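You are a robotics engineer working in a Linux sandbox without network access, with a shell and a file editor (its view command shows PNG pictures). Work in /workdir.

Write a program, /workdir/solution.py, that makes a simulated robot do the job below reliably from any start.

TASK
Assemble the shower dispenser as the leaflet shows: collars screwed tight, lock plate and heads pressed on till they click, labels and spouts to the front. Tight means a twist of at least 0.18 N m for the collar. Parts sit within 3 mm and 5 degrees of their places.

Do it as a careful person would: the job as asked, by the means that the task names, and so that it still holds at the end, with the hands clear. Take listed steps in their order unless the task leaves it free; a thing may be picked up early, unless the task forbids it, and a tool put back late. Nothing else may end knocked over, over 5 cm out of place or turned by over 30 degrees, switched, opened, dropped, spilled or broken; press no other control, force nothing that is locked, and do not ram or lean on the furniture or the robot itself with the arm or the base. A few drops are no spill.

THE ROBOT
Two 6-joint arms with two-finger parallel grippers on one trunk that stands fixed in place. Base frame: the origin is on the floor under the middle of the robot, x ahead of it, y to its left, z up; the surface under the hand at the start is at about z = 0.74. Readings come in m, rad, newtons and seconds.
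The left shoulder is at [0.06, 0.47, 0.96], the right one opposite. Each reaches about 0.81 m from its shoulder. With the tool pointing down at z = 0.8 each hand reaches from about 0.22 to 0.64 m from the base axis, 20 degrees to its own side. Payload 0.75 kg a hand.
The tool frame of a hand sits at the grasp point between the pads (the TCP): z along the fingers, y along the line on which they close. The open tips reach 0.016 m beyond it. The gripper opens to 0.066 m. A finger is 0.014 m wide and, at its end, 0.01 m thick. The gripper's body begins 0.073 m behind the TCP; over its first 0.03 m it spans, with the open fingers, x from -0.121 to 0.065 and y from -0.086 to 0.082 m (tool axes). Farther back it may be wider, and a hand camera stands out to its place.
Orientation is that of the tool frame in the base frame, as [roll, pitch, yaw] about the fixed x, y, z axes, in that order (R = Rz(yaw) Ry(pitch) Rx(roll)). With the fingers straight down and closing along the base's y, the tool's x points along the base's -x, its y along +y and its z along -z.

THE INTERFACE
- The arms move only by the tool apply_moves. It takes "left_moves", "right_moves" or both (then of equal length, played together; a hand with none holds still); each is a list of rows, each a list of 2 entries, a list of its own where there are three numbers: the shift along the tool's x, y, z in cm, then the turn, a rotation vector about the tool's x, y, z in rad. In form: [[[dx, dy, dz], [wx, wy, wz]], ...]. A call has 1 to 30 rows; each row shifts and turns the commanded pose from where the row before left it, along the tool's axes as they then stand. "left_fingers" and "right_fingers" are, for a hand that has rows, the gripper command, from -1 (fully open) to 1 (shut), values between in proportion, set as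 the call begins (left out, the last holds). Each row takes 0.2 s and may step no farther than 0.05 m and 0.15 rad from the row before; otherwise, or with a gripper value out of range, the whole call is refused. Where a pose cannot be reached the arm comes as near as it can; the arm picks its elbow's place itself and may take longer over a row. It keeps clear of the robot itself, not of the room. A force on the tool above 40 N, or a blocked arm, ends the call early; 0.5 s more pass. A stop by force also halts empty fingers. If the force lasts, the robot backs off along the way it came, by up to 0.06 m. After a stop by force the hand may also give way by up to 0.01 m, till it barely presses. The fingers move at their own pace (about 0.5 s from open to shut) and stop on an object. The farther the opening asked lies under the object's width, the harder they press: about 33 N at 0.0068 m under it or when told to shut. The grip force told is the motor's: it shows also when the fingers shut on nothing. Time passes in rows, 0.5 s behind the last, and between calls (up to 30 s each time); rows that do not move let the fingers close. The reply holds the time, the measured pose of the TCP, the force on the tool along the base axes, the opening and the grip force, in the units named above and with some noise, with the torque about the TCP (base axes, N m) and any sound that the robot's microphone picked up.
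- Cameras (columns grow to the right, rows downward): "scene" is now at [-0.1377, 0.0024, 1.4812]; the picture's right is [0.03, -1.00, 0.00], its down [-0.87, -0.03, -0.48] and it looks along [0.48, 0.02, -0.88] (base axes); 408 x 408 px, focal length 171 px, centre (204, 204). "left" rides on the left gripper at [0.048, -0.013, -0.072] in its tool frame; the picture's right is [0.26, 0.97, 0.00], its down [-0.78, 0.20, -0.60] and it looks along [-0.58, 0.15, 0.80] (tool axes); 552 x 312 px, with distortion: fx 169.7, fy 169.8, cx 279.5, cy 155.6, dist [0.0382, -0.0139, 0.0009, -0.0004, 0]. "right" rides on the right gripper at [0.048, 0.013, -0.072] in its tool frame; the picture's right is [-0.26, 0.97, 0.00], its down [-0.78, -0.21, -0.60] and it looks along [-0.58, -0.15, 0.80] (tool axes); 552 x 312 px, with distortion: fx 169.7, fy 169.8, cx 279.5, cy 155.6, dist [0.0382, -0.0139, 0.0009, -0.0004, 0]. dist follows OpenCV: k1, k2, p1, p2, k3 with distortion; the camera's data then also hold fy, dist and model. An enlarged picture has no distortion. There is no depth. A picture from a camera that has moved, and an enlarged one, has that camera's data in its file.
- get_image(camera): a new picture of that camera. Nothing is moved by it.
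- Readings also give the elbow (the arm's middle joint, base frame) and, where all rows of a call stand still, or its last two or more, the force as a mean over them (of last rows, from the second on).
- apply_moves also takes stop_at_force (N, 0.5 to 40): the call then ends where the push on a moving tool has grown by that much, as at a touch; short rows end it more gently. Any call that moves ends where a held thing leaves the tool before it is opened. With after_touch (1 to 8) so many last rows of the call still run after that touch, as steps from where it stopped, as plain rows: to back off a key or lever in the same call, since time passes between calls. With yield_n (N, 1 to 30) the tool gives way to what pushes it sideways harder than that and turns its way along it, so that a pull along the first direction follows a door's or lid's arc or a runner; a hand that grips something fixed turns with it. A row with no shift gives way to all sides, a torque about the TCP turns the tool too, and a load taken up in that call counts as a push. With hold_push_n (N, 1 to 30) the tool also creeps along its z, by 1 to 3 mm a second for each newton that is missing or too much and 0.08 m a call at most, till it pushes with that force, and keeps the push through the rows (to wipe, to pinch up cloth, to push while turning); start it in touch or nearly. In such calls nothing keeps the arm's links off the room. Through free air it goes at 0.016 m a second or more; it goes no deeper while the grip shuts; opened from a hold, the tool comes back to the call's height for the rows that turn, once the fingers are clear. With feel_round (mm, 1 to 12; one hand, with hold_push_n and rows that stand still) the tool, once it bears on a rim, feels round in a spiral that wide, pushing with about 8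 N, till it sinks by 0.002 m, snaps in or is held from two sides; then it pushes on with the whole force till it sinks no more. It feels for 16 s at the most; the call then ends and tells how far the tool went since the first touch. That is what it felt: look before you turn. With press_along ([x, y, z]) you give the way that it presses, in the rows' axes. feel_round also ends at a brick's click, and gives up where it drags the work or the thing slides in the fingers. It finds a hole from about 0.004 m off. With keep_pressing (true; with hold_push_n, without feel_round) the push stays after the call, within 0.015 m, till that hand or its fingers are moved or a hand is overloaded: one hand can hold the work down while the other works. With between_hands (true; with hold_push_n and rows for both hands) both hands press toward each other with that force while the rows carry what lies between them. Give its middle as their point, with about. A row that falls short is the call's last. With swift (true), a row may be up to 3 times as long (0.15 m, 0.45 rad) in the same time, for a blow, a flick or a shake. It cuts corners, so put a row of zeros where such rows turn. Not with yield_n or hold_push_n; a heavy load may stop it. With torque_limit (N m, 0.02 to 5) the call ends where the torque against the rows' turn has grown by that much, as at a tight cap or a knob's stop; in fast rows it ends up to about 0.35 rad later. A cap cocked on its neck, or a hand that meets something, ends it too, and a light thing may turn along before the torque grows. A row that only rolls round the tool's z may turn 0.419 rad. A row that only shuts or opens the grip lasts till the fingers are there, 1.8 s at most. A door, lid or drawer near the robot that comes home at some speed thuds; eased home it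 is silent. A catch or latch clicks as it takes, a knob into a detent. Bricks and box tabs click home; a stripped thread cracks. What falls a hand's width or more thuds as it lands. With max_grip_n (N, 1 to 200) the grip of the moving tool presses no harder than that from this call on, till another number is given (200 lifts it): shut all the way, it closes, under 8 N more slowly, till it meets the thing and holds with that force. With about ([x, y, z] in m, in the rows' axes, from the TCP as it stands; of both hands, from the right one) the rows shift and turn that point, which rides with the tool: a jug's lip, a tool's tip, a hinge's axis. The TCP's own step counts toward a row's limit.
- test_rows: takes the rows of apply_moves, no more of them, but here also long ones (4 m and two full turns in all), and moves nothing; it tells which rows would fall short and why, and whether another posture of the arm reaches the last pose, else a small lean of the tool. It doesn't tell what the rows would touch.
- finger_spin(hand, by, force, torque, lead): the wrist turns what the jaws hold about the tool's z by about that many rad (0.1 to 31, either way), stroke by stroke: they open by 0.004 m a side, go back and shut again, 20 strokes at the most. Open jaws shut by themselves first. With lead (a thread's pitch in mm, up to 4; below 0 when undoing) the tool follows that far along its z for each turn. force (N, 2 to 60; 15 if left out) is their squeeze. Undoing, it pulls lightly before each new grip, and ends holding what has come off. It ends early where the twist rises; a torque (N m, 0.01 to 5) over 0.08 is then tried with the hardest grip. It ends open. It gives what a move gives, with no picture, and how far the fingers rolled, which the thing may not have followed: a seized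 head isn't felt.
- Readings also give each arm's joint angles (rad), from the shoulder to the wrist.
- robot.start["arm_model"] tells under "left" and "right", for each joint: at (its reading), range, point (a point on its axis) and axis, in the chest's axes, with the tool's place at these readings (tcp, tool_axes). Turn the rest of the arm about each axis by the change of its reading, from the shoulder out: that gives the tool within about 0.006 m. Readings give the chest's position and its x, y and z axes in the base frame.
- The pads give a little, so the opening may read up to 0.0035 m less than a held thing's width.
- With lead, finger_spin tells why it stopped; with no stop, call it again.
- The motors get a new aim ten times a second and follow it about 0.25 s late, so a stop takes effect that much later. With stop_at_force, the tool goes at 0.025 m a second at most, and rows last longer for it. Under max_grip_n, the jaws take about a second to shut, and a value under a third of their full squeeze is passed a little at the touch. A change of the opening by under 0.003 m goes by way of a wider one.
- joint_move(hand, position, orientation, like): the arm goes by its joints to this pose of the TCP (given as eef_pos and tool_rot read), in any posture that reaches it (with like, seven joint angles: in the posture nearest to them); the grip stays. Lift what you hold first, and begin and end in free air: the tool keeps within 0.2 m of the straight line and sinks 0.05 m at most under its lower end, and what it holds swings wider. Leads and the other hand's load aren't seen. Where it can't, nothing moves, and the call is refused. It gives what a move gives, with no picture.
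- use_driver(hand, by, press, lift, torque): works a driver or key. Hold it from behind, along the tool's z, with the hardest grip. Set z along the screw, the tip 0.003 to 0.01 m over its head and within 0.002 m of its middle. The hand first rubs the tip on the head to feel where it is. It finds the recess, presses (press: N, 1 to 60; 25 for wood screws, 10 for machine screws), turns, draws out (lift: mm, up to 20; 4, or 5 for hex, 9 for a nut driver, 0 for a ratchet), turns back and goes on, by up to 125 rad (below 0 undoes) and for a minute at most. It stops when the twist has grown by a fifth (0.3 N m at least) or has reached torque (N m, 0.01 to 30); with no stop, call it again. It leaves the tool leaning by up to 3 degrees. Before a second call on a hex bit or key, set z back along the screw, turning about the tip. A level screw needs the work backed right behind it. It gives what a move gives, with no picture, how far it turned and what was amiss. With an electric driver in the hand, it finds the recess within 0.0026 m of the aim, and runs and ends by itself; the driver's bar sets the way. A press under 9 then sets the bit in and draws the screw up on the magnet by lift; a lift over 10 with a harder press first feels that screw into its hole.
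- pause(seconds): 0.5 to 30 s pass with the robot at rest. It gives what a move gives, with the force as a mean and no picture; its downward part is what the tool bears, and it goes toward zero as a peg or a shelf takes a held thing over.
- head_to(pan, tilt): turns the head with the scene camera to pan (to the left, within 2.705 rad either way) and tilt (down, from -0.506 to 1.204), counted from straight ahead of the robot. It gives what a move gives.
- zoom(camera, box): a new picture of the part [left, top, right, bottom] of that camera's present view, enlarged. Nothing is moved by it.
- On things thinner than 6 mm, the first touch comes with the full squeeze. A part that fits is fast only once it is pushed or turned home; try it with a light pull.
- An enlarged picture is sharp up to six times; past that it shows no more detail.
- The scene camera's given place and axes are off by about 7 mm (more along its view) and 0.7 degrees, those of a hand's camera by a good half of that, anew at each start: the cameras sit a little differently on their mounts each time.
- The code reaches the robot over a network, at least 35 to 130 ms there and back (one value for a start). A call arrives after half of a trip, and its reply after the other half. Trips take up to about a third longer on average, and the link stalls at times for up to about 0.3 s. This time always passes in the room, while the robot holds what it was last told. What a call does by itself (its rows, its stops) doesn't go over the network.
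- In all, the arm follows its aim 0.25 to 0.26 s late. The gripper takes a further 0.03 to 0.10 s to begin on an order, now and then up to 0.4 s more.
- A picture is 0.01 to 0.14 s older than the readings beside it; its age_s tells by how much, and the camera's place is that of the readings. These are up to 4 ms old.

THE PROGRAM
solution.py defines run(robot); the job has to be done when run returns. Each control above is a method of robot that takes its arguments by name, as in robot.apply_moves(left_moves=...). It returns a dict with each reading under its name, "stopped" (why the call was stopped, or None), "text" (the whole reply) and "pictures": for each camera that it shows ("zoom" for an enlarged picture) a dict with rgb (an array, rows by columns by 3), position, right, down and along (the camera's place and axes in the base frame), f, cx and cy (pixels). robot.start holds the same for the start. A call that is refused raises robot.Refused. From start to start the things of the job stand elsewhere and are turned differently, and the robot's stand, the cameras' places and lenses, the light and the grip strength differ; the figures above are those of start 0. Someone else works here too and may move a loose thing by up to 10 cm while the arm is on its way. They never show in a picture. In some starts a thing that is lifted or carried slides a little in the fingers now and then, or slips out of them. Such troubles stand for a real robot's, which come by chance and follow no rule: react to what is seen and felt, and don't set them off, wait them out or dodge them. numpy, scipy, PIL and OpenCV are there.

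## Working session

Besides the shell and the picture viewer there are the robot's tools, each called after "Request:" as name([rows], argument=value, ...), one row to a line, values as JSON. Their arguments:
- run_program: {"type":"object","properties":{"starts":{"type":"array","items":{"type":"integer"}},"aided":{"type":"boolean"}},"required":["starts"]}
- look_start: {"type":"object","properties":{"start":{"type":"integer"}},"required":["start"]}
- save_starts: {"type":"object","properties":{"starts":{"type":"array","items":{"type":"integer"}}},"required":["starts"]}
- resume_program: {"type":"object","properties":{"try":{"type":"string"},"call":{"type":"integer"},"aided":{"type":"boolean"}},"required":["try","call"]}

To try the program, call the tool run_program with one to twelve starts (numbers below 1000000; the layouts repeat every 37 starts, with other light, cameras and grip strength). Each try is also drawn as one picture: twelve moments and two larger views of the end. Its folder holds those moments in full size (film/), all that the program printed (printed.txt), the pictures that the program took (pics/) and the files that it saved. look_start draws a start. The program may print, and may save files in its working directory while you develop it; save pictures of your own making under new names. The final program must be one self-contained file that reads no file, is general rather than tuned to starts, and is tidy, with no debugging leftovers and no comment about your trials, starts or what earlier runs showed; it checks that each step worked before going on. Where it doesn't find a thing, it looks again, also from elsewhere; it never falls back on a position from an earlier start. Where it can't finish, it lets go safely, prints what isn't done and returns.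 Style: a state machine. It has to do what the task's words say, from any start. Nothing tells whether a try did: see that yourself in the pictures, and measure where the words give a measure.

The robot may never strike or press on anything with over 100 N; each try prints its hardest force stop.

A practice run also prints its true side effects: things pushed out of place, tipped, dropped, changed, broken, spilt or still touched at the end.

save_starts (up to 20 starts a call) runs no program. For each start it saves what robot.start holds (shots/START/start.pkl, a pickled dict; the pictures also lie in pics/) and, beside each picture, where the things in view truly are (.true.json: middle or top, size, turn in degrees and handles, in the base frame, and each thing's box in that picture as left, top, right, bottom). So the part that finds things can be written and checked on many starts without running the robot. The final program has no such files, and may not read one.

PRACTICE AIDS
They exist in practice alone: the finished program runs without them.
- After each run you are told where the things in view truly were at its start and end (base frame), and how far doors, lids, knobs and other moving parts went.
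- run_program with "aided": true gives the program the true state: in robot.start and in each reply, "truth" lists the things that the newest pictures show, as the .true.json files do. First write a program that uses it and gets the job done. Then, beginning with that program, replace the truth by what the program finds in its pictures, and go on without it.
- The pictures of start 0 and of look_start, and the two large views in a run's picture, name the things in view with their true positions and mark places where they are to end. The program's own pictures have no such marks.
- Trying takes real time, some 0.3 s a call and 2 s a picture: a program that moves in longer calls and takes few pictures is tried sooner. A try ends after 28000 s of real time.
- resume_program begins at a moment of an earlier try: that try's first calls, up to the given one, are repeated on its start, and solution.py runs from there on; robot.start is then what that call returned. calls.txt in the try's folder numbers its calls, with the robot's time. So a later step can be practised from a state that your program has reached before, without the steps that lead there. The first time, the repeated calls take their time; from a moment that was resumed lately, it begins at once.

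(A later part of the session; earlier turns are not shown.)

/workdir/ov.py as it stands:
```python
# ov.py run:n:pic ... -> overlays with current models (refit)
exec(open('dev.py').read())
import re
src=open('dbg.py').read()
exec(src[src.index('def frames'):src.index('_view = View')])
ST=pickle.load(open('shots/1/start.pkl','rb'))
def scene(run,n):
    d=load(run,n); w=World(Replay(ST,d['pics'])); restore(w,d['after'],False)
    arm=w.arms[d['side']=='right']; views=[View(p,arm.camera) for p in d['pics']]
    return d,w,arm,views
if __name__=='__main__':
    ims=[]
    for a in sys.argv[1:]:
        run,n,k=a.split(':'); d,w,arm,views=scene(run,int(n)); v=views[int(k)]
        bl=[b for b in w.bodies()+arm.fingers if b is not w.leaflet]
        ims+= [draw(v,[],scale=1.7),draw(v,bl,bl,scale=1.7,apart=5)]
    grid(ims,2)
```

View /workdir/v/d.png

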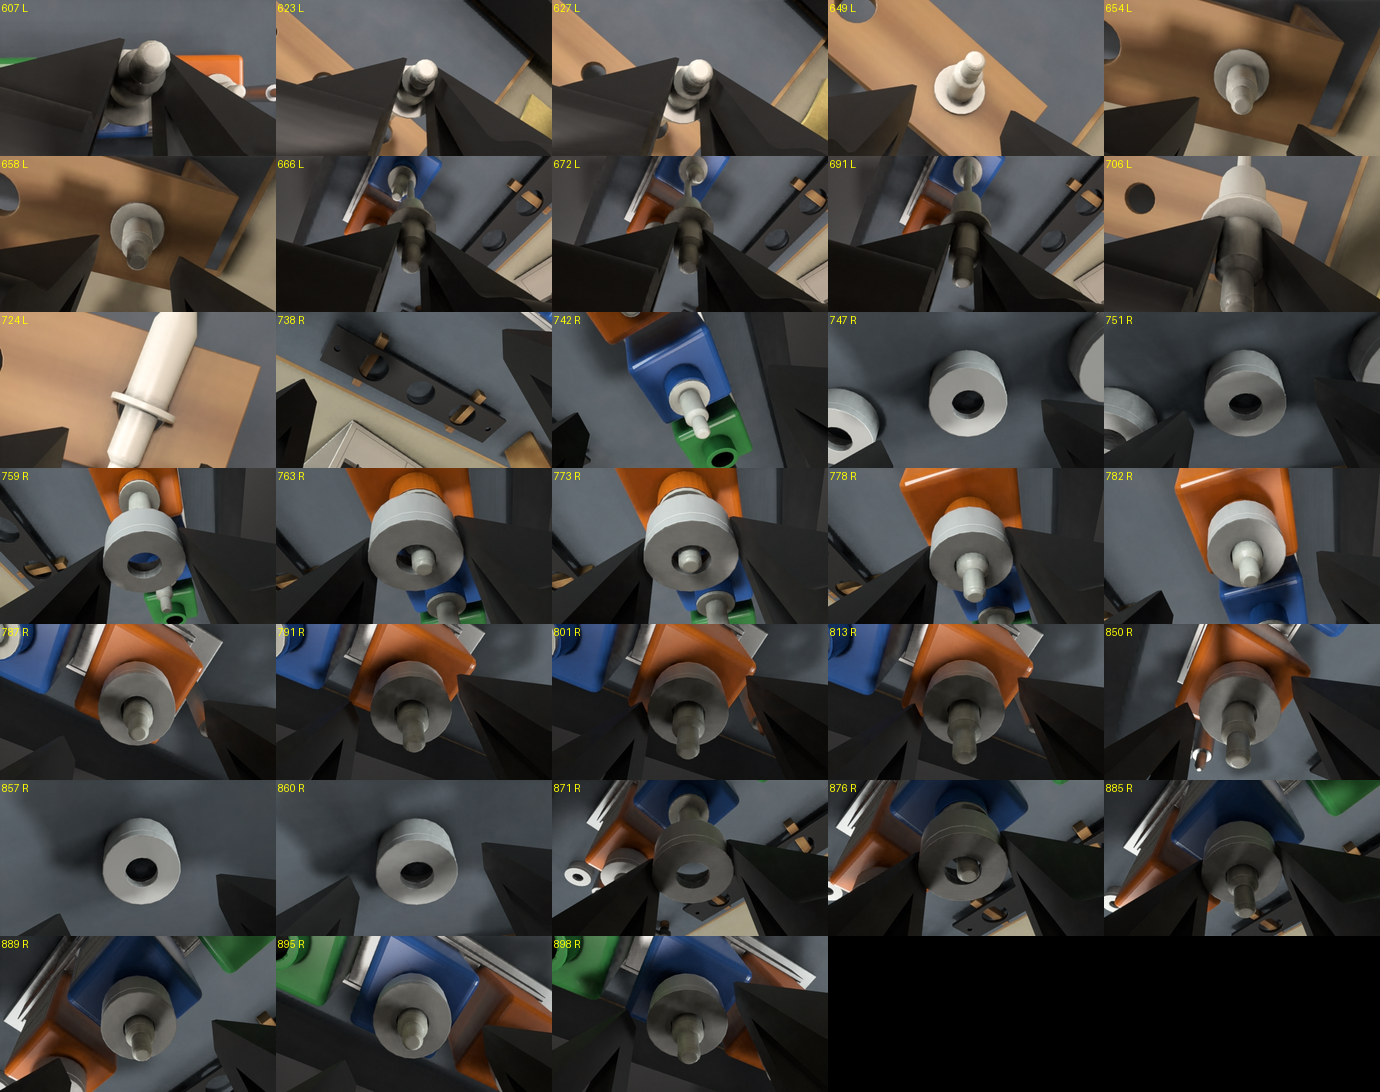

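View /workdir/v/a.png

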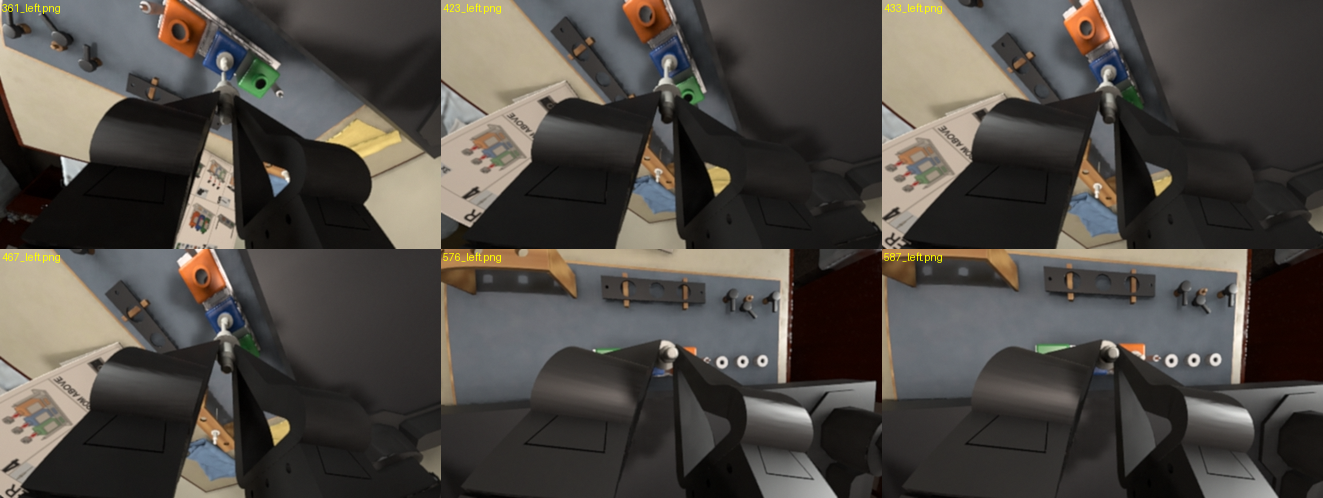

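```bash
cd /workdir; ls; wc -l src/*; md5sum solution.py
```

```text
C.pkl
D.json
H0.pkl
HL.pkl
HV.pkl
SC.pkl
SH.pkl
SH2.pkl
WS.pkl
bak
bundle.out
bundle.py
ch.pkl
crop.py
dbg.py
dev.py
dims.py
e1.py
e2.py
e3.py
e4.py
e5.py
e6.py
ed.py
exp.py
exp_res.py
exp_tilt.py
explib.py
f.sh
hs.py
hv.py
lay.py
lg.sh
mk.sh
mkfinal.sh
mont.py
o1.txt
o2.txt
old
old_chain.py
ov.py
ov.sh
pc.py
pics
prof
prof.py
runs
sheet.py
shh.py
shots
shp.py
shv.py
solution.py
src
start0
t1.py
t10.py
t11.py
t12.py
t13.py
t14.py
t15.py
t16.py
t17.py
t18.py
t19.py
t2.py
t20.py
t21.py
t22.py
t23.py
t24.py
t25.py
t26.py
t27.py
t28.py
t29.py
t3.py
t30.py
t31.py
t32.py
t33.py
t34.py
t35.py
t36.py
t37.py
t38.py
t39.py
t4.out
t4.py
t40.py
t41.py
t42.py
t43.py
t44.py
t45.py
t46.py
t47.py
t48.py
t49.py
t5.py
t50.py
t51.py
t52.py
t53.py
t54.py
t55.py
t56.py
t57.py
t58.py
t59.py
t5b.py
t6.py
t60.py
t7.py
t8.py
t9.py
v
zs.py
   253 src/a_geom.py
   263 src/b_view.py
    46 src/c_arm.py
   224 src/d_arm.py
   121 src/e_models.py
   366 src/f_things.py
   331 src/g_world.py
   417 src/h_plan.py
   402 src/i_skills.py
   225 src/j_job.py
  2648 total
000c2dc45944994d38ac3ca34a4261e7  solution.py
```

```bash
cd /workdir; cat ed.py; cat t58.py; cat t59.py; cat mkfinal.sh
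```

```text
def sub(f,*pairs):
    f=f if '/' in f or f.endswith('.py') else __import__('glob').glob('/workdir/src/%s_*.py'%f)[0]
    s=open(f).read()
    for a,b in pairs:
        assert s.count(a)==1,(f,a,s.count(a)); s=s.replace(a,b)
    open(f,'w').write(s)
def between(f,a,b,new):
    f=f if '/' in f or f.endswith('.py') else __import__('glob').glob('/workdir/src/%s_*.py'%f)[0]
    s=open(f).read(); assert s.count(a)==1,(a,s.count(a)); i=s.index(a); j=s.index(b,i) if b else len(s)
    open(f,'w').write(s[:i]+new+s[j:])
exec(open('ov.py').read().split("if __name__")[0])
import json
from PIL import Image
def pic(run,name):
    p=json.load(open(f'runs/{run}/pics/{name}.json')); p['rgb']=np.array(Image.open(f'runs/{run}/pics/{name}.png').convert('RGB')); return p
class Seq:
    def __init__(s,pics): s.start=pickle.load(open('shots/2005/start.pkl','rb')); s.pics=pics; s.k=0
    def nxt(s): s.k+=1; return s.pics[s.k-1]
    def get_image(s,camera): return {'pictures':{camera:s.nxt()}}
    def zoom(s,camera,box): return {'pictures':{'zoom':s.nxt()}}
def setup(run,first):
    pics=[pic(run,'%d_scene'%first)]+[pic(run,'%d_zoom'%(first+k)) for k in range(1,7)]
    w=World(Seq(pics)); restore(w,load('042_start2005',1)['before'],False)
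    views=w.scene_views([(x0, y0, x0 + 240, y0 + 290, 70) for x0 in (-110, 120) for y0 in (-420, -140, 140)])
    w.find_bracket(views)
    return w,views,next(t for t in w.things if t.parent is None)
if __name__=='__main__':
  for run,first in (('040_start2005',978),('042_start2005',985)):
    w,views,t=setup(run,first); print(run,'board',support(views,[w.board],w.bodies()))
    for near,within in ((vec(-0.06,-0.22,0.01),0.16),(vec(0.15,0,0),0.65)):
        for k in range(5):
            t.found=False; t0=time.time(); w.find(t,views,near,within); print('  ',within,'%.2f'%t.credit,t.centre*1e3,round(lean(t.pose)/DEG),'nose z %.2f'%-t.pose[2,0],'%.1fs'%(time.time()-t0))
    print([len(Clues(v,t,w.bodies(but=t),vec(0.15,0,0),0.65).rays) for v in views])
exec(open("t58.py").read().split("\nif __name__")[0])
run='040_start2005'
w,views,t=setup(run,978); arm=w.arms[1]
st=w.robot.start; R=Rotation.from_euler('xyz', st['right_tool_rot']).as_matrix()
nominal=inv(frame(R,st['right_eef_pos']))@View(st['pictures']['right'],None).told
w.find(t,views,vec(-0.06,-0.22,0.01),0.16); guess=t.local; ims=[]
for n in (987,1006,1008,1027,1043,1087,1003,1021):
    pics=[pic(run,'%d_right'%n),pic(run,'%d_zoom'%(n+1))]
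    arm.mountings=[]; arm.locate(View(pics[0],None).told@inv(nominal)); arm.width=OPEN
    for f,k in zip(arm.fingers,(-1,1)): f.local=shift(y=k*OPEN/2)
    w.robot.pics,w.robot.k=pics,0; t.found=False
    try: hv=w.look(arm,points=t.centre[None])
    except Trouble as e: print(n,e); continue
    out=[]
    for k in range(4):
        t.found=False; t.local=guess; w.find(t,hv,vec(-0.065,-0.245,0.01),0.13); out.append('%.2f nose %.2f'%(t.credit,-t.pose[2,0]))
    print(n,out,t.centre*1e3)
    if t.credit>0.6 and -t.pose[2,0]>0.8: good=t.local
    ims.append(draw(hv[1],[t],[t]+arm.fingers,scale=1))
grid(ims,3)
t.local=good; t.found=t.sure=True
t0=time.time(); m=best_move(w,[t],w.steps[-1][:1]); print(m and (m.cost,m.arm.side,m.width,getattr(m.seat,'name','stage'),m.taking()[:3,2],lean(m.seat.pose)/DEG),time.time()-t0)
#!/bin/bash
cd /workdir
python - <<'PY'
import glob, ast
text = '\n\n\n'.join(open(f).read().strip('\n') for f in sorted(glob.glob('src/[a-y]_*.py'))) + '\n'
ast.parse(text)
open('solution.py', 'w').write(text)
PY
```

```bash
cd /workdir; cat src/j_job.py; cat src/g_world.py
```

```text
# ---------------------------------------------------------------- the state machine

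PATIENCE = 450
HEAD_POSES = ((0, 0.9), (0.1, 1.05), (-0.1, 0.75))


class Job:
    """Each state is a method that does one step, checks it, and gives the next state."""

    def __init__(self, robot):
        self.robot, self.world = robot, World(robot)
        self.troubles = Trouble, ValueError, robot.Refused
        self.move = self.thing = self.seat = self.arm = None
        self.head_turns = self.searches = self.swivels = 0
        self.ready = self.surveyed = self.reviewed = False
        self.unsearched = []

    def run(self):
        """Each step uses up some of the patience, and one that fails ten times as much."""
        state, patience = self.prepare, PATIENCE
        while state:
            try:
                state, patience = state(), patience - 1
            except self.troubles as trouble:
                print('Trouble: %s.' % trouble)
                state, patience = self.recover, patience - 10
            if state and patience < 0:
                state = self.give_up

    def prepare(self):
        """Takes the hands out of the scene camera's way, and finds the board."""
        for arm in self.world.arms:
            if not arm.parked:
                arm.follow(np.linspace(arm.q, arm.parking, 12)[1:])
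        pan, tilt = HEAD_POSES[self.head_turns % len(HEAD_POSES)]
        self.head_turns += 1
        self.robot.head_to(pan=pan, tilt=tilt)
        self.ready = self.world.find_board()
        if not self.ready:
            raise Trouble('the board is not to be seen')
        self.world.find_leaflet()
        return self.survey

    def survey(self):
        park(self.world, self.world.arms)
        self.ready = self.surveyed = self.world.survey()
        if not self.ready:
            raise Trouble('the board has moved')
        return self.choose

    def choose(self):
        """Picks what to do next within the leaflet's first step that is not yet done."""
        world = self.world
        if self.move and self.move.thing.held:
            return self.carry
        self.move = None
        step = next((step for step in world.steps if not all(seat.done for seat in step)), None)
        if step is None:
            return self.finish if self.reviewed else self.review
        for self.seat in step:
            if self.seat.part and not self.seat.done:
                return self.fasten
        parts = [thing for thing in world.things if not thing.seat and any(seat.takes(thing) for seat in step)]
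        for self.thing in parts:
            if not self.thing.found:
                return self.search if self.surveyed else self.survey
            if self.thing.credit < (FAIR if self.thing.sure else GOOD) or world.seat_under(self.thing):
                return self.inspect
        known = [thing for thing in parts if thing.labelled() or len(thing.eyes) > 3]
        self.thing = min(parts, key=lambda thing: len(thing.eyes))
        if known:
            self.move = best_move(world, known, step)
        return self.take if self.move else self.inspect

    def search(self):
        """Looks for a missing part through a hand's camera, patch by patch outward from where it was last."""
        world, thing = self.world, self.thing
        if not self.unsearched:
            self.searches += 1
            if self.searches > 4:
                return self.give_up
            self.unsearched = sorted(PATCHES, key=lambda patch: -length(patch - thing.centre)) + [thing.centre]
        middle = self.unsearched.pop()
        points = middle + CORNERS * vec(80, 100, 20) * MM
        arm, pose = viewpoint(world, points + 30 * MM * Z, shun=thing.eyes)
        if arm:
            bring(world, arm, pose)
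            world.find(thing, world.look(arm, points=points), middle, 0.17)
            thing.found, thing.sure = thing.credit > FAIR, False
            thing.eyes.append(arm.camera.pose[:3, 3])
        if thing.found:
            self.unsearched, thing.eyes = [], []
            return self.inspect
        if self.unsearched:
            return self.search
        park(world, world.arms)
        return self.prepare

    def inspect(self):
        """Takes a close look at a part, from a new side; at a bottle, from one where its label may be."""
        world, thing = self.world, self.thing
        if len(thing.eyes) > 7:
            return self.give_up
        faces = [] if thing.labelled() else np.flatnonzero(thing.faces >= 0)
        sides = [(thing.pose @ spin(Z, k * np.pi / 2))[:3, :3] @ -X for k in faces]
        arm, pose = viewpoint(world, carry(thing.pose, thing.kind.core), sides, shun=thing.eyes)
        thing.eyes.append(thing.centre if arm is None else (pose @ arm.camera.local)[:3, 3])
        if arm is None:
            thing.found = self.surveyed = False
            return self.choose
        bring(world, arm, pose)
        self.arm = arm
        return self.check

    def check(self):
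        """Looks at a part from where the hand is, and counts it as in a seat if it is."""
        world, thing = self.world, self.thing
        if not examine(world, self.arm, thing):
            self.surveyed = False
        seat = thing.found and thing.labelled() and world.seat_under(thing)
        if seat:
            seat.fill(thing)
            if not seat.rest:
                seat.confirm()
        elif self.move and isinstance(self.move.seat, Seat):
            raise Trouble('the %s has not stayed in its place' % thing.name)
        return self.choose

    def take(self):
        self.arm, self.thing, self.surveyed = self.move.arm, self.move.thing, False
        if not grasp(self.world, self.move):
            return self.choose
        pick_up(self.world, self.move)
        self.thing.eyes = []
        return self.carry

    def carry(self):
        """Brings the held part over its seat, or over a free spot where that has failed again and again."""
        move = self.move
        if move.failures > 6:
            return self.give_up
        if move.failures > 1 or not move.can_land(self.world):
            move.seat, move.turn = spot_for(self.world, move), np.eye(4)
        deliver(self.world, move)
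        return self.put_in if isinstance(move.seat, Seat) else self.set_down

    def put_in(self):
        move = self.move
        insert(self.world, move)
        let_go(self.world, move)
        if not move.thing.fast:
            return self.check
        examine(self.world, self.arm, move.thing)
        return self.choose

    def set_down(self):
        sink(self.move)
        let_go(self.world, self.move)
        self.thing.visits.append(self.move.seat.pose)
        return self.check

    def fasten(self):
        """Screws a collar tight, or presses the plate or a head home."""
        world, seat, thing = self.world, self.seat, self.seat.part
        if not thing.fast and thing.kind is COLLAR:
            tighten(world, seat, self.arm)
        elif not thing.fast:
            press_home(world, seat)
        if not thing.fast:
            if not seat.holds(thing) or thing.credit < 0.3:
                seat.empty()
            raise Trouble('the %s is not fast' % seat.name)
        if thing.kind is HEAD and abs(seat.yaw()) > 3 * DEG and self.swivels < 6:
            return self.straighten
        if thing.kind is HEAD and self.reviewed and not thing.level and thing.presses < 5:
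            return self.level
        seat.confirm()
        return self.choose

    def straighten(self):
        self.swivels += 1
        swivel(self.world, self.seat)
        return self.fasten

    def level(self):
        press_home(self.world, self.seat)
        return self.fasten

    def review(self):
        """Goes over the heads once more, as the work on its neighbours may have tilted or turned one."""
        for seat in self.world.steps[-1]:
            seat.done, seat.part.level, seat.part.doubt = False, False, spread(0.7, 0.7, 0.7, 1, 1, 4)
        self.reviewed = True
        return self.choose

    def recover(self):
        if self.move:
            self.move.blame()
        for arm in self.world.arms:
            withdraw(self.world, arm)
        return self.survey if self.ready else self.prepare

    def finish(self):
        park(self.world, self.world.arms)
        print('The dispenser is assembled.')

    def give_up(self):
        """Sets down what is held, takes the hands away and tells what is left to do."""
        world, move = self.world, self.move
        try:
            for arm in world.arms:
                withdraw(world, arm)
            if move and move.thing.held:
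                move.seat, move.turn = spot_for(world, move), np.eye(4)
                bring(world, move.arm, move.placing(move.seat.stations[0, 0]))
                sink(move)
                let_go(world, move)
            park(world, world.arms)
        except self.troubles as trouble:
            print('Trouble: %s.' % trouble)
        print('Not done: %s.' % ', '.join(seat.name for seat in world.seats if not seat.done))


def run(robot):
    Job(robot).run()
# ---------------------------------------------------------------- what is known of the table, kept up by looking

CLEAR, GOOD, FAIR, POOR = 0.62, 0.55, 0.42, 0.27
MAT_POINTS = np.array([(x, y, 0) for x in range(-70, 211, 14) for y in range(-370, 371, 14)]) * MM
LABEL_POINTS = np.array([(-25, y, z) for y in (-12, -4, 4, 12) for z in (42, 51, 64, 73)]) * MM
PLAIN_POINTS = np.array([(-25, y, z) for y in (-12, -4, 4, 12) for z in (12, 19, 26, 86)]) * MM
CORNERS = np.array(list(product((-1, 1), repeat=3)))
PATCHES = np.array(list(product((-70, 90, 250), (-300, -100, 100, 300), (20,)))) * MM
JOLTED = spread(3, 3, 2, 3, 3, 5)
SHOVED, SLIDING = spread(12, 12, 0.05, 0.05, 0.05, 5), spread(10, 15, 0.01, 0.001, 0.001, 1.2)


class Seat:
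    """A place for a part, at a point (mm) of the bracket or of the part in the seat under it. The way in is straight
    down, with a halt to look and aim at each of the stations: a height over the seat, and the level of the part
    that has to be centred there. A part that is yet to be fastened rests higher by so much."""

    def __init__(self, bracket, name, kind, under, point, stations, rest=0):
        self.bracket, self.name, self.kind, self.under = bracket, name, kind, under
        self.point, self.stations, self.rest = vec(*point) * MM, np.array(stations) * MM, rest * MM
        self.part, self.done = None, False

    @property
    def on(self):
        return self.under.part if self.under else self.bracket

    @property
    def pose(self):
        return frame(p=carry(self.on.pose, self.point)) @ spin(Z, heading(self.bracket.pose))

    def takes(self, thing):
        """Whether the seat is ready and meant for a part."""
        meant = thing.kind is self.kind and (self.kind is not BOTTLE or thing.name == self.name)
        return not self.part and self.on and meant

    def fill(self, thing):
        thing.attach(self.on)
        self.part, thing.seat = thing, self

    def middle(self):
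        """The pose of the seat's part, on what is under it, in the middle of its play."""
        return frame(p=self.point) @ spin(Z, heading(self.part.local))

    def confirm(self):
        part, gain = self.part, PLAY @ np.linalg.inv(PLAY + 4 * self.part.doubt) * (not self.part.fast)
        part.local, part.doubt = nudged(self.middle(), gain @ offset(self.middle(), part.local)), PLAY / 2
        self.done = True

    def empty(self):
        self.part.attach(None)
        self.part.seat, self.part.fast = None, False
        self.part, self.done = None, False

    def misfit(self, thing):
        """How far a part is beside the seat, how far above it, and by how much it is turned."""
        away = offset(self.pose, thing.pose if thing.kind is BOTTLE else aligned(thing.kind, thing.pose, self.pose))
        return length(away[:2]), away[2], length(away[3:])

    def yaw(self):
        return wrap(heading(self.part.pose) - heading(self.pose))

    def holds(self, thing):
        aside, above, askew = self.misfit(thing)
        return aside < 3.5 * MM and above < self.rest + 4.5 * MM and askew < 8 * DEG


def leaflet_steps(bracket):
    """The seats, step by step."""
    bottles = [Seat(bracket, colour + ' bottle', BOTTLE, None, (0, y, FLOOR), [(48, 0), (30, 0)])
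               for colour, y in POCKETS.items()]
    pumps = [Seat(bracket, 'pump in the ' + under.name, PUMP, under, (0, 0, NECK_TOP), [(104, -88), (32, -26)])
             for under in bottles]
    collars = [Seat(bracket, 'collar on the ' + under.name, COLLAR, under, (0, 0, 96), [(50, 16), (21, 16)], 8)
               for under in bottles]
    plate = Seat(bracket, 'lock plate', PLATE, None, (0, 0, POST_TOP), [(58, 0), (24, 0)], 3)
    heads = [Seat(bracket, 'head on the ' + under.name, HEAD, under, (0, 0, 21.5), [(42, 0), (18, 0)], 3.5)
             for under in pumps]
    return [bottles, pumps, collars, [plate], heads]


class World:
    def __init__(self, robot):
        self.robot = robot
        self.arms = [Arm(robot, 'left'), Arm(robot, 'right')]
        self.scene_camera = Body()
        self.board, self.bracket = Body(board_shape()), Body(bracket_shape())
        self.bracket.doubt = spread(0.5, 0.5, 0.01, 0.01, 0.01, 0.2)
        self.shelf, self.leaflet = Body(shelf_shape()), Body(leaflet_shape())
        self.things = ([Thing(BOTTLE, colour) for colour in POCKETS] + [Thing(PLATE, 'black')]
                       + [Thing(kind, colour) for kind, colour in ((PUMP, 'white'), (COLLAR, 'white'), (HEAD, 'black'))
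                          for _ in POCKETS])
        self.steps = leaflet_steps(self.bracket)
        self.seats = sum(self.steps, [])
        self.mats, self.phantoms = {}, []

    def bodies(self, but=None):
        parts = [thing for thing in self.things if thing.found and thing is not but]
        return [self.board, self.bracket, self.shelf, self.leaflet] + parts

    def seat_under(self, thing):
        """The free seat in which a loose part seems to be, if any."""
        return next((seat for seat in self.seats if seat.takes(thing) and seat.holds(thing)), None)

    def borne_out(self, body, views, blockers):
        """Whether the views, if they show enough of it, agree with the place of a body and all that rides on it."""
        share, count = support(views, [other for other in blockers if other.rides(body)], blockers)
        return count < 120 or share > 0.36 - 20 / count

    def picture(self, name, camera, whole=None, points=None):
        """A camera's whole picture, or the part of it around some points, enlarged."""
        if whole is None:
            return View(self.robot.get_image(camera=name)['pictures'][name], camera)
        uv = np.clip(whole.project(points), 0, whole.size)
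        size = whole.size * np.clip(((uv.max(0) - uv.min(0)) / whole.size).max(), 1 / 6, 0.6)
        corner = np.clip((uv.max(0) + uv.min(0) - size) / 2, 0, whole.size - size)
        box = [int(v) for v in np.round(np.r_[corner, corner + size])]
        return View(self.robot.zoom(camera=name, box=box)['pictures']['zoom'], camera)

    def weigh_light(self, name, views, blockers):
        points = MAT_POINTS[views[0].sees(MAT_POINTS, blockers)]
        if len(points) > 25:
            self.mats[name] = np.median(sample(views[0].smooth, views[0].project(points)), 0)
        for view in views:
            view.mat = self.mats.get(name, self.mats['scene'])

    # ------------------------------------------------------------ through the scene camera

    def find_board(self):
        """Sets the board's frame: where the scene camera and the arms stand in it."""
        fixed, camera = [self.board, self.bracket], self.scene_camera
        whole = self.picture('scene', camera)
        camera.local = whole.told
        view = self.picture('scene', camera, whole, np.array([(0.15, -0.5, 0.75), (0.15, 0.55, 0.75), (0.8, 0, 0.75)]))
        x, y = np.mgrid[0.15:0.6:0.006, -0.25:0.3:0.006].reshape(2, -1)
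        _, board = likeliest(scan(view, fixed, shift(x, y, 0.75) @ spin(Z, yaw), 2.0) for yaw in fan(8, 4) * DEG)
        camera.local = inv(board) @ whole.told
        seek([view], fixed, fixed, camera, spread(8, 8, 8, 0.7, 0.7, 1.2))
        fit([view], fixed, fixed, {camera: (camera.local, spread(10, 10, 10, 1, 1, 1))})
        turned = spin(Z, heading(camera.local @ inv(whole.told)))
        base = frame(p=camera.local[:3, 3]) @ turned @ frame(p=-whole.told[:3, 3])
        self.shelf.local = base
        self.leaflet.local = shift(0.42, 0, TABLE_Z * MM)
        for arm in self.arms:
            arm.mount = base @ arm.shoulder
            arm.locate(arm.told)
        fit([view], [self.shelf], [], {self.shelf: (base, spread(8, 1, 1, 0.1, 0.1, 0.7))}, (5, 5, 4, 2, 1))
        return self.borne_out(self.board, [view], fixed + [self.shelf])

    def follow_board(self, views):
        """Where the board has slid, moves all that does not stand on it the other way."""
        camera, blockers = self.scene_camera, self.bodies()
        start, before = camera.local, support(views, [self.board], blockers)[0]
        seek(views, [self.board], blockers, camera, SLIDING)
        fit(views, [self.board], blockers, {camera: (start, SLIDING)})
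        if support(views, [self.board], blockers)[0] < before + 0.05:
            camera.local = start
        moved = camera.local @ inv(start)
        for body in [self.shelf, self.leaflet] + [t for t in self.things if t.parent is None and ground(t.centre) < 0]:
            body.local = moved @ body.local
        for arm in self.arms:
            arm.mount = moved @ arm.mount
            arm.locate(arm.told)

    def find_bracket(self, views):
        """Seeks the bracket, with what is on it, within a hand's breadth or two of where it was."""
        bracket, blockers = self.bracket, self.bodies()
        group, start = [body for body in blockers if body.rides(bracket)], bracket.local
        if not self.borne_out(bracket, views, blockers):
            view, = self.scene_views([(-130, -250, 150, 250, 120)])
            x, y = np.mgrid[-0.13:0.13:0.004, -0.13:0.13:0.004].reshape(2, -1)
            _, bracket.local = likeliest(scan(view, group, shift(x, y) @ start @ spin(Z, yaw), 1.5)
                                         for yaw in fan(45, 3) * DEG)
        relocate(bracket, views, blockers, SHOVED / 9)
        fit(views, group, blockers, {bracket: (bracket.local, SHOVED / 25)})
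        bracket.doubt = SHOVED / 100
        if not self.borne_out(bracket, views, blockers):
            bracket.local = start
            raise Trouble('the bracket is not to be seen')

    def find_leaflet(self):
        view, = self.scene_views([(280, -380, 520, 380, 280)])
        x, y = np.mgrid[0.3:0.56:0.005, -0.3:0.3:0.005].reshape(2, -1)
        _, pose = likeliest(scan(view, [self.leaflet], shift(x, y, TABLE_Z * MM) @ spin(Z, yaw), 2.0)
                            for yaw in fan(24, 3) * DEG)
        self.leaflet.local = pose
        fit([view], [self.leaflet], [], {self.leaflet: (pose, spread(4, 4, 0.2, 0.05, 0.05, 2))})

    def scene_views(self, patches):
        """The whole picture and an enlarged one for each patch (x0, y0, x1, y1, height in mm)."""
        camera = self.scene_camera
        whole = self.picture('scene', camera)
        views = [self.picture('scene', camera, whole, MM * np.array(list(product((x0, x1), (y0, y1), (0, top)))))
                 for x0, y0, x1, y1, top in patches]
        if len(views) > 1:
            self.follow_board(views)
        fit(views, [self.board, self.bracket], self.bodies(), {camera: (camera.local, spread(3, 3, 3, 0.3, 0.3, 0.3))})
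        self.weigh_light('scene', [whole] + views, self.bodies())
        return views

    def survey(self):
        """Finds everything that is not yet in its place. Tells whether the board is still where it was."""
        views = self.scene_views([(x0, y0, x0 + 240, y0 + 290, 70) for x0 in (-110, 120) for y0 in (-420, -140, 140)])
        if not self.borne_out(self.board, views, self.bodies()):
            return False
        self.find_bracket(views)
        loose = [t for t in self.things if t.parent is None]
        for thing in loose:
            if thing.found and credit(thing, views, self.bodies()) < 0.6 * min(thing.credit, GOOD):
                thing.found = thing.sure = False
        for thing in loose:
            if not thing.found:
                self.find(thing, views, thing.centre, 0.16)
                if thing.credit < GOOD:
                    self.find(thing, views, vec(0.15, 0, 0), 0.65, (thing.credit, thing.local), PATCHES)
                thing.sure = thing.credit > 0.7 and lean(thing.pose) < 3 * DEG
        self.read_labels(views)
        return True

    # ------------------------------------------------------------ through either camera

    def find(self, thing, views, near, within, rival=None, patches=()):
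        """Seeks a part afresh: on its holders, in or on its seats and lying loose; then, as a small part gets lost in
        a wide search, patch by patch. A rival pose has to be beaten. What the scene camera takes for a part where a
        closer look has shown none counts for less."""
        kind, fingers = thing.kind, [f for arm in self.arms if views[0].camera is arm.camera for f in arm.fingers]
        blockers, results = self.bodies(but=thing) + fingers, [rival] if rival else []
        twins = [other.pose[:3, 3] for other in self.things if other in blockers and other.kind is kind]
        for home in kind.homes + [shift(z=seat.rest) @ seat.pose for seat in self.seats if seat.takes(thing)]:
            taken = any(length(twin - home[:3, 3]) < 10 * MM for twin in twins)
            if length(home[:3, 3] - near) < within + 0.1 and not taken:
                merit, pose = on_holder(thing, views, blockers, home)
                results.append((merit + 0.08 if merit > FAIR else 0.5 * merit, pose))
        if rival or likeliest(results)[0] < 0.7:
            results += hunt(thing, views, blockers, near, within)
            for seat in self.seats:
                if seat.takes(thing) and length(kind.centre(seat.pose) - near) < 45 * MM:
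                    results += perched(thing, views, blockers, seat.pose)
        for patch in patches if likeliest(results)[0] < FAIR else ():
            results += [result for result in hunt(thing, views, blockers, patch, 0.14) if result[0] > CLEAR]
        for phantom in self.phantoms if not fingers else ():
            results = [(merit, pose) for merit, pose in results
                       if merit > GOOD or length(kind.centre(pose) - phantom) > 30 * MM]
        thing.credit, pose = likeliest(results)
        thing.found, thing.doubt = thing.credit > 0.25, spread(2, 2, 2, 2, 2, 2)
        if thing.found:
            pose = aligned(kind, pose, thing.local)
            thing.faces *= apart(kind, pose, thing.local) < 8 * MM
            thing.local = pose

    def read_labels(self, views, more=()):
        """Counts for each side of each bottle what speaks for the label being on it."""
        blockers = self.bodies() + list(more)
        bottles = [thing for thing in self.things if thing.kind is BOTTLE and thing.found and thing.sure]
        for bottle, view, k in product(bottles, views, range(4)):
            face = bottle.pose @ spin(Z, k * np.pi / 2)
            sight = view.camera.pose[:3, 3] - carry(face, LABEL_POINTS.mean(0))
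            facing = unit(sight) @ -face[:3, 0]
            if facing < 0.22 or facing * view.f[0] / length(sight) < 200:
                continue
            label, plain = (view.project(P[view.sees(P, blockers)])
                            for P in (carry(face, LABEL_POINTS), carry(face, PLAIN_POINTS)))
            if len(label) >= 5:
                colour = sample(tint(view, bottle.colour), label)
                if np.median(colour) > 0.6:
                    bottle.faces[k] -= 1
                elif colour.max() < 0.05 and len(plain):
                    bottle.faces[k] += np.sum(sample(tint(view, bottle.colour), plain) > 0.7) > max(2, 0.7 * len(plain))

    # ------------------------------------------------------------ through a hand's camera

    def calibrate(self, arm):
        """Finds how the camera sits on the hand, from where it sees the open fingers."""
        whole = self.picture(arm.side, arm.camera)
        arm.camera.local = nominal = inv(arm.told) @ whole.told
        points = carry(arm.tool.pose, np.array([(0, -48, 5), (0, 48, 5)]) * MM)
        views = [whole, self.picture(arm.side, arm.camera, whole, points)]
        fingers = [Body(finger.shape, finger.local, arm.tool) for finger in arm.fingers]
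        covariance = spread(4, 4, 4, 0.25, 0.25, 0.25)
        seek(views[:1], fingers, fingers, arm.camera, covariance)
        seek(views[1:], fingers, fingers, arm.camera, covariance / 25)
        fit(views, fingers, fingers, {arm.camera: (nominal, covariance)})
        arm.calibrated = support(views[1:], fingers, fingers)[0] > 0.7
        return arm.calibrated

    def look(self, arm, focus=(), points=None):
        """Takes a whole and an enlarged picture, and fits the tool's pose and the parts in focus to them."""
        whole = self.picture(arm.side, arm.camera)
        arm.read_camera(whole.told)
        tool, bracket, blockers = arm.tool, self.bracket, self.bodies() + arm.fingers
        expected, doubt = tool.local, arm.drift.doubt(arm.q) + spread(0.7, 0.7, 0.7, 0.3, 0.3, 0.3)
        things = [t for t in self.things if t in focus or (t.found and t.sure and not t.held)]
        marks, results = [self.board, bracket] + [t for t in things if t.sure and not t.held], []
        for wider in (1, 6, 30):
            tool.local = expected
            seek([whole], marks, blockers, tool, wider * doubt)
            fit([whole], marks, blockers, {tool: (expected, 4 * wider * doubt)}, (1.4, 1.0))
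            results.append((support([whole], marks, blockers)[0] - 0.05 * len(results), wider, tool.local))
            if results[-1][0] > GOOD:
                break
        _, wider, tool.local = max(results, key=lambda result: result[0])
        if points is None and focus:
            points = carry(focus[0].pose, focus[0].kind.hull)
        views = [whole]
        if points is not None:
            views.append(self.picture(arm.side, arm.camera, whole, (points[:, None] + 9 * MM * CORNERS).reshape(-1, 3)))
        self.weigh_light(arm.side, views, blockers)
        priors = {thing: thing.prior() for thing in things if thing.stirs(focus)}
        priors[bracket] = bracket.local, bracket.doubt + spread(0.3, 0.3, 0.01, 0.01, 0.01, 0.15)
        priors[tool] = expected, (3 + wider) * doubt
        before = {body: body.local for body in things + [bracket]}
        doubts = fit(views, [self.board, bracket] + things, blockers, priors)
        suspects = {t: t.doubt + (t.slipping(SLID) if t.held else JOLTED) for t in focus if not t.placed}
        if not self.borne_out(bracket, [whole], blockers):
            suspects = {bracket: SHOVED}
        moved = {body: body.resting(wide) if body in things else (body.local, wide)
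                 for body, wide in suspects.items() if relocate(body, views, blockers, wide)}
        if moved:
            doubts = fit(views, [self.board, bracket] + things, blockers, {**priors, **moved})
        if not (self.borne_out(self.board, [whole], blockers) and self.borne_out(bracket, [whole], blockers)):
            tool.local = expected
            for body, local in before.items():
                body.local = local
            raise Trouble('the %s camera does not show the board and the bracket where they were' % arm.side)
        for body in before:
            body.doubt = doubts.get(body, PLAY / 2)
        arm.drift.learn(arm.q, offset(forward(arm.q)[0], inv(arm.mount) @ tool.local), doubts[tool])
        arm.locate(arm.told)
        for thing in focus:
            thing.credit = credit(thing, views[-1:], blockers)
        self.read_labels(views[-1:], arm.fingers)
        return views
```

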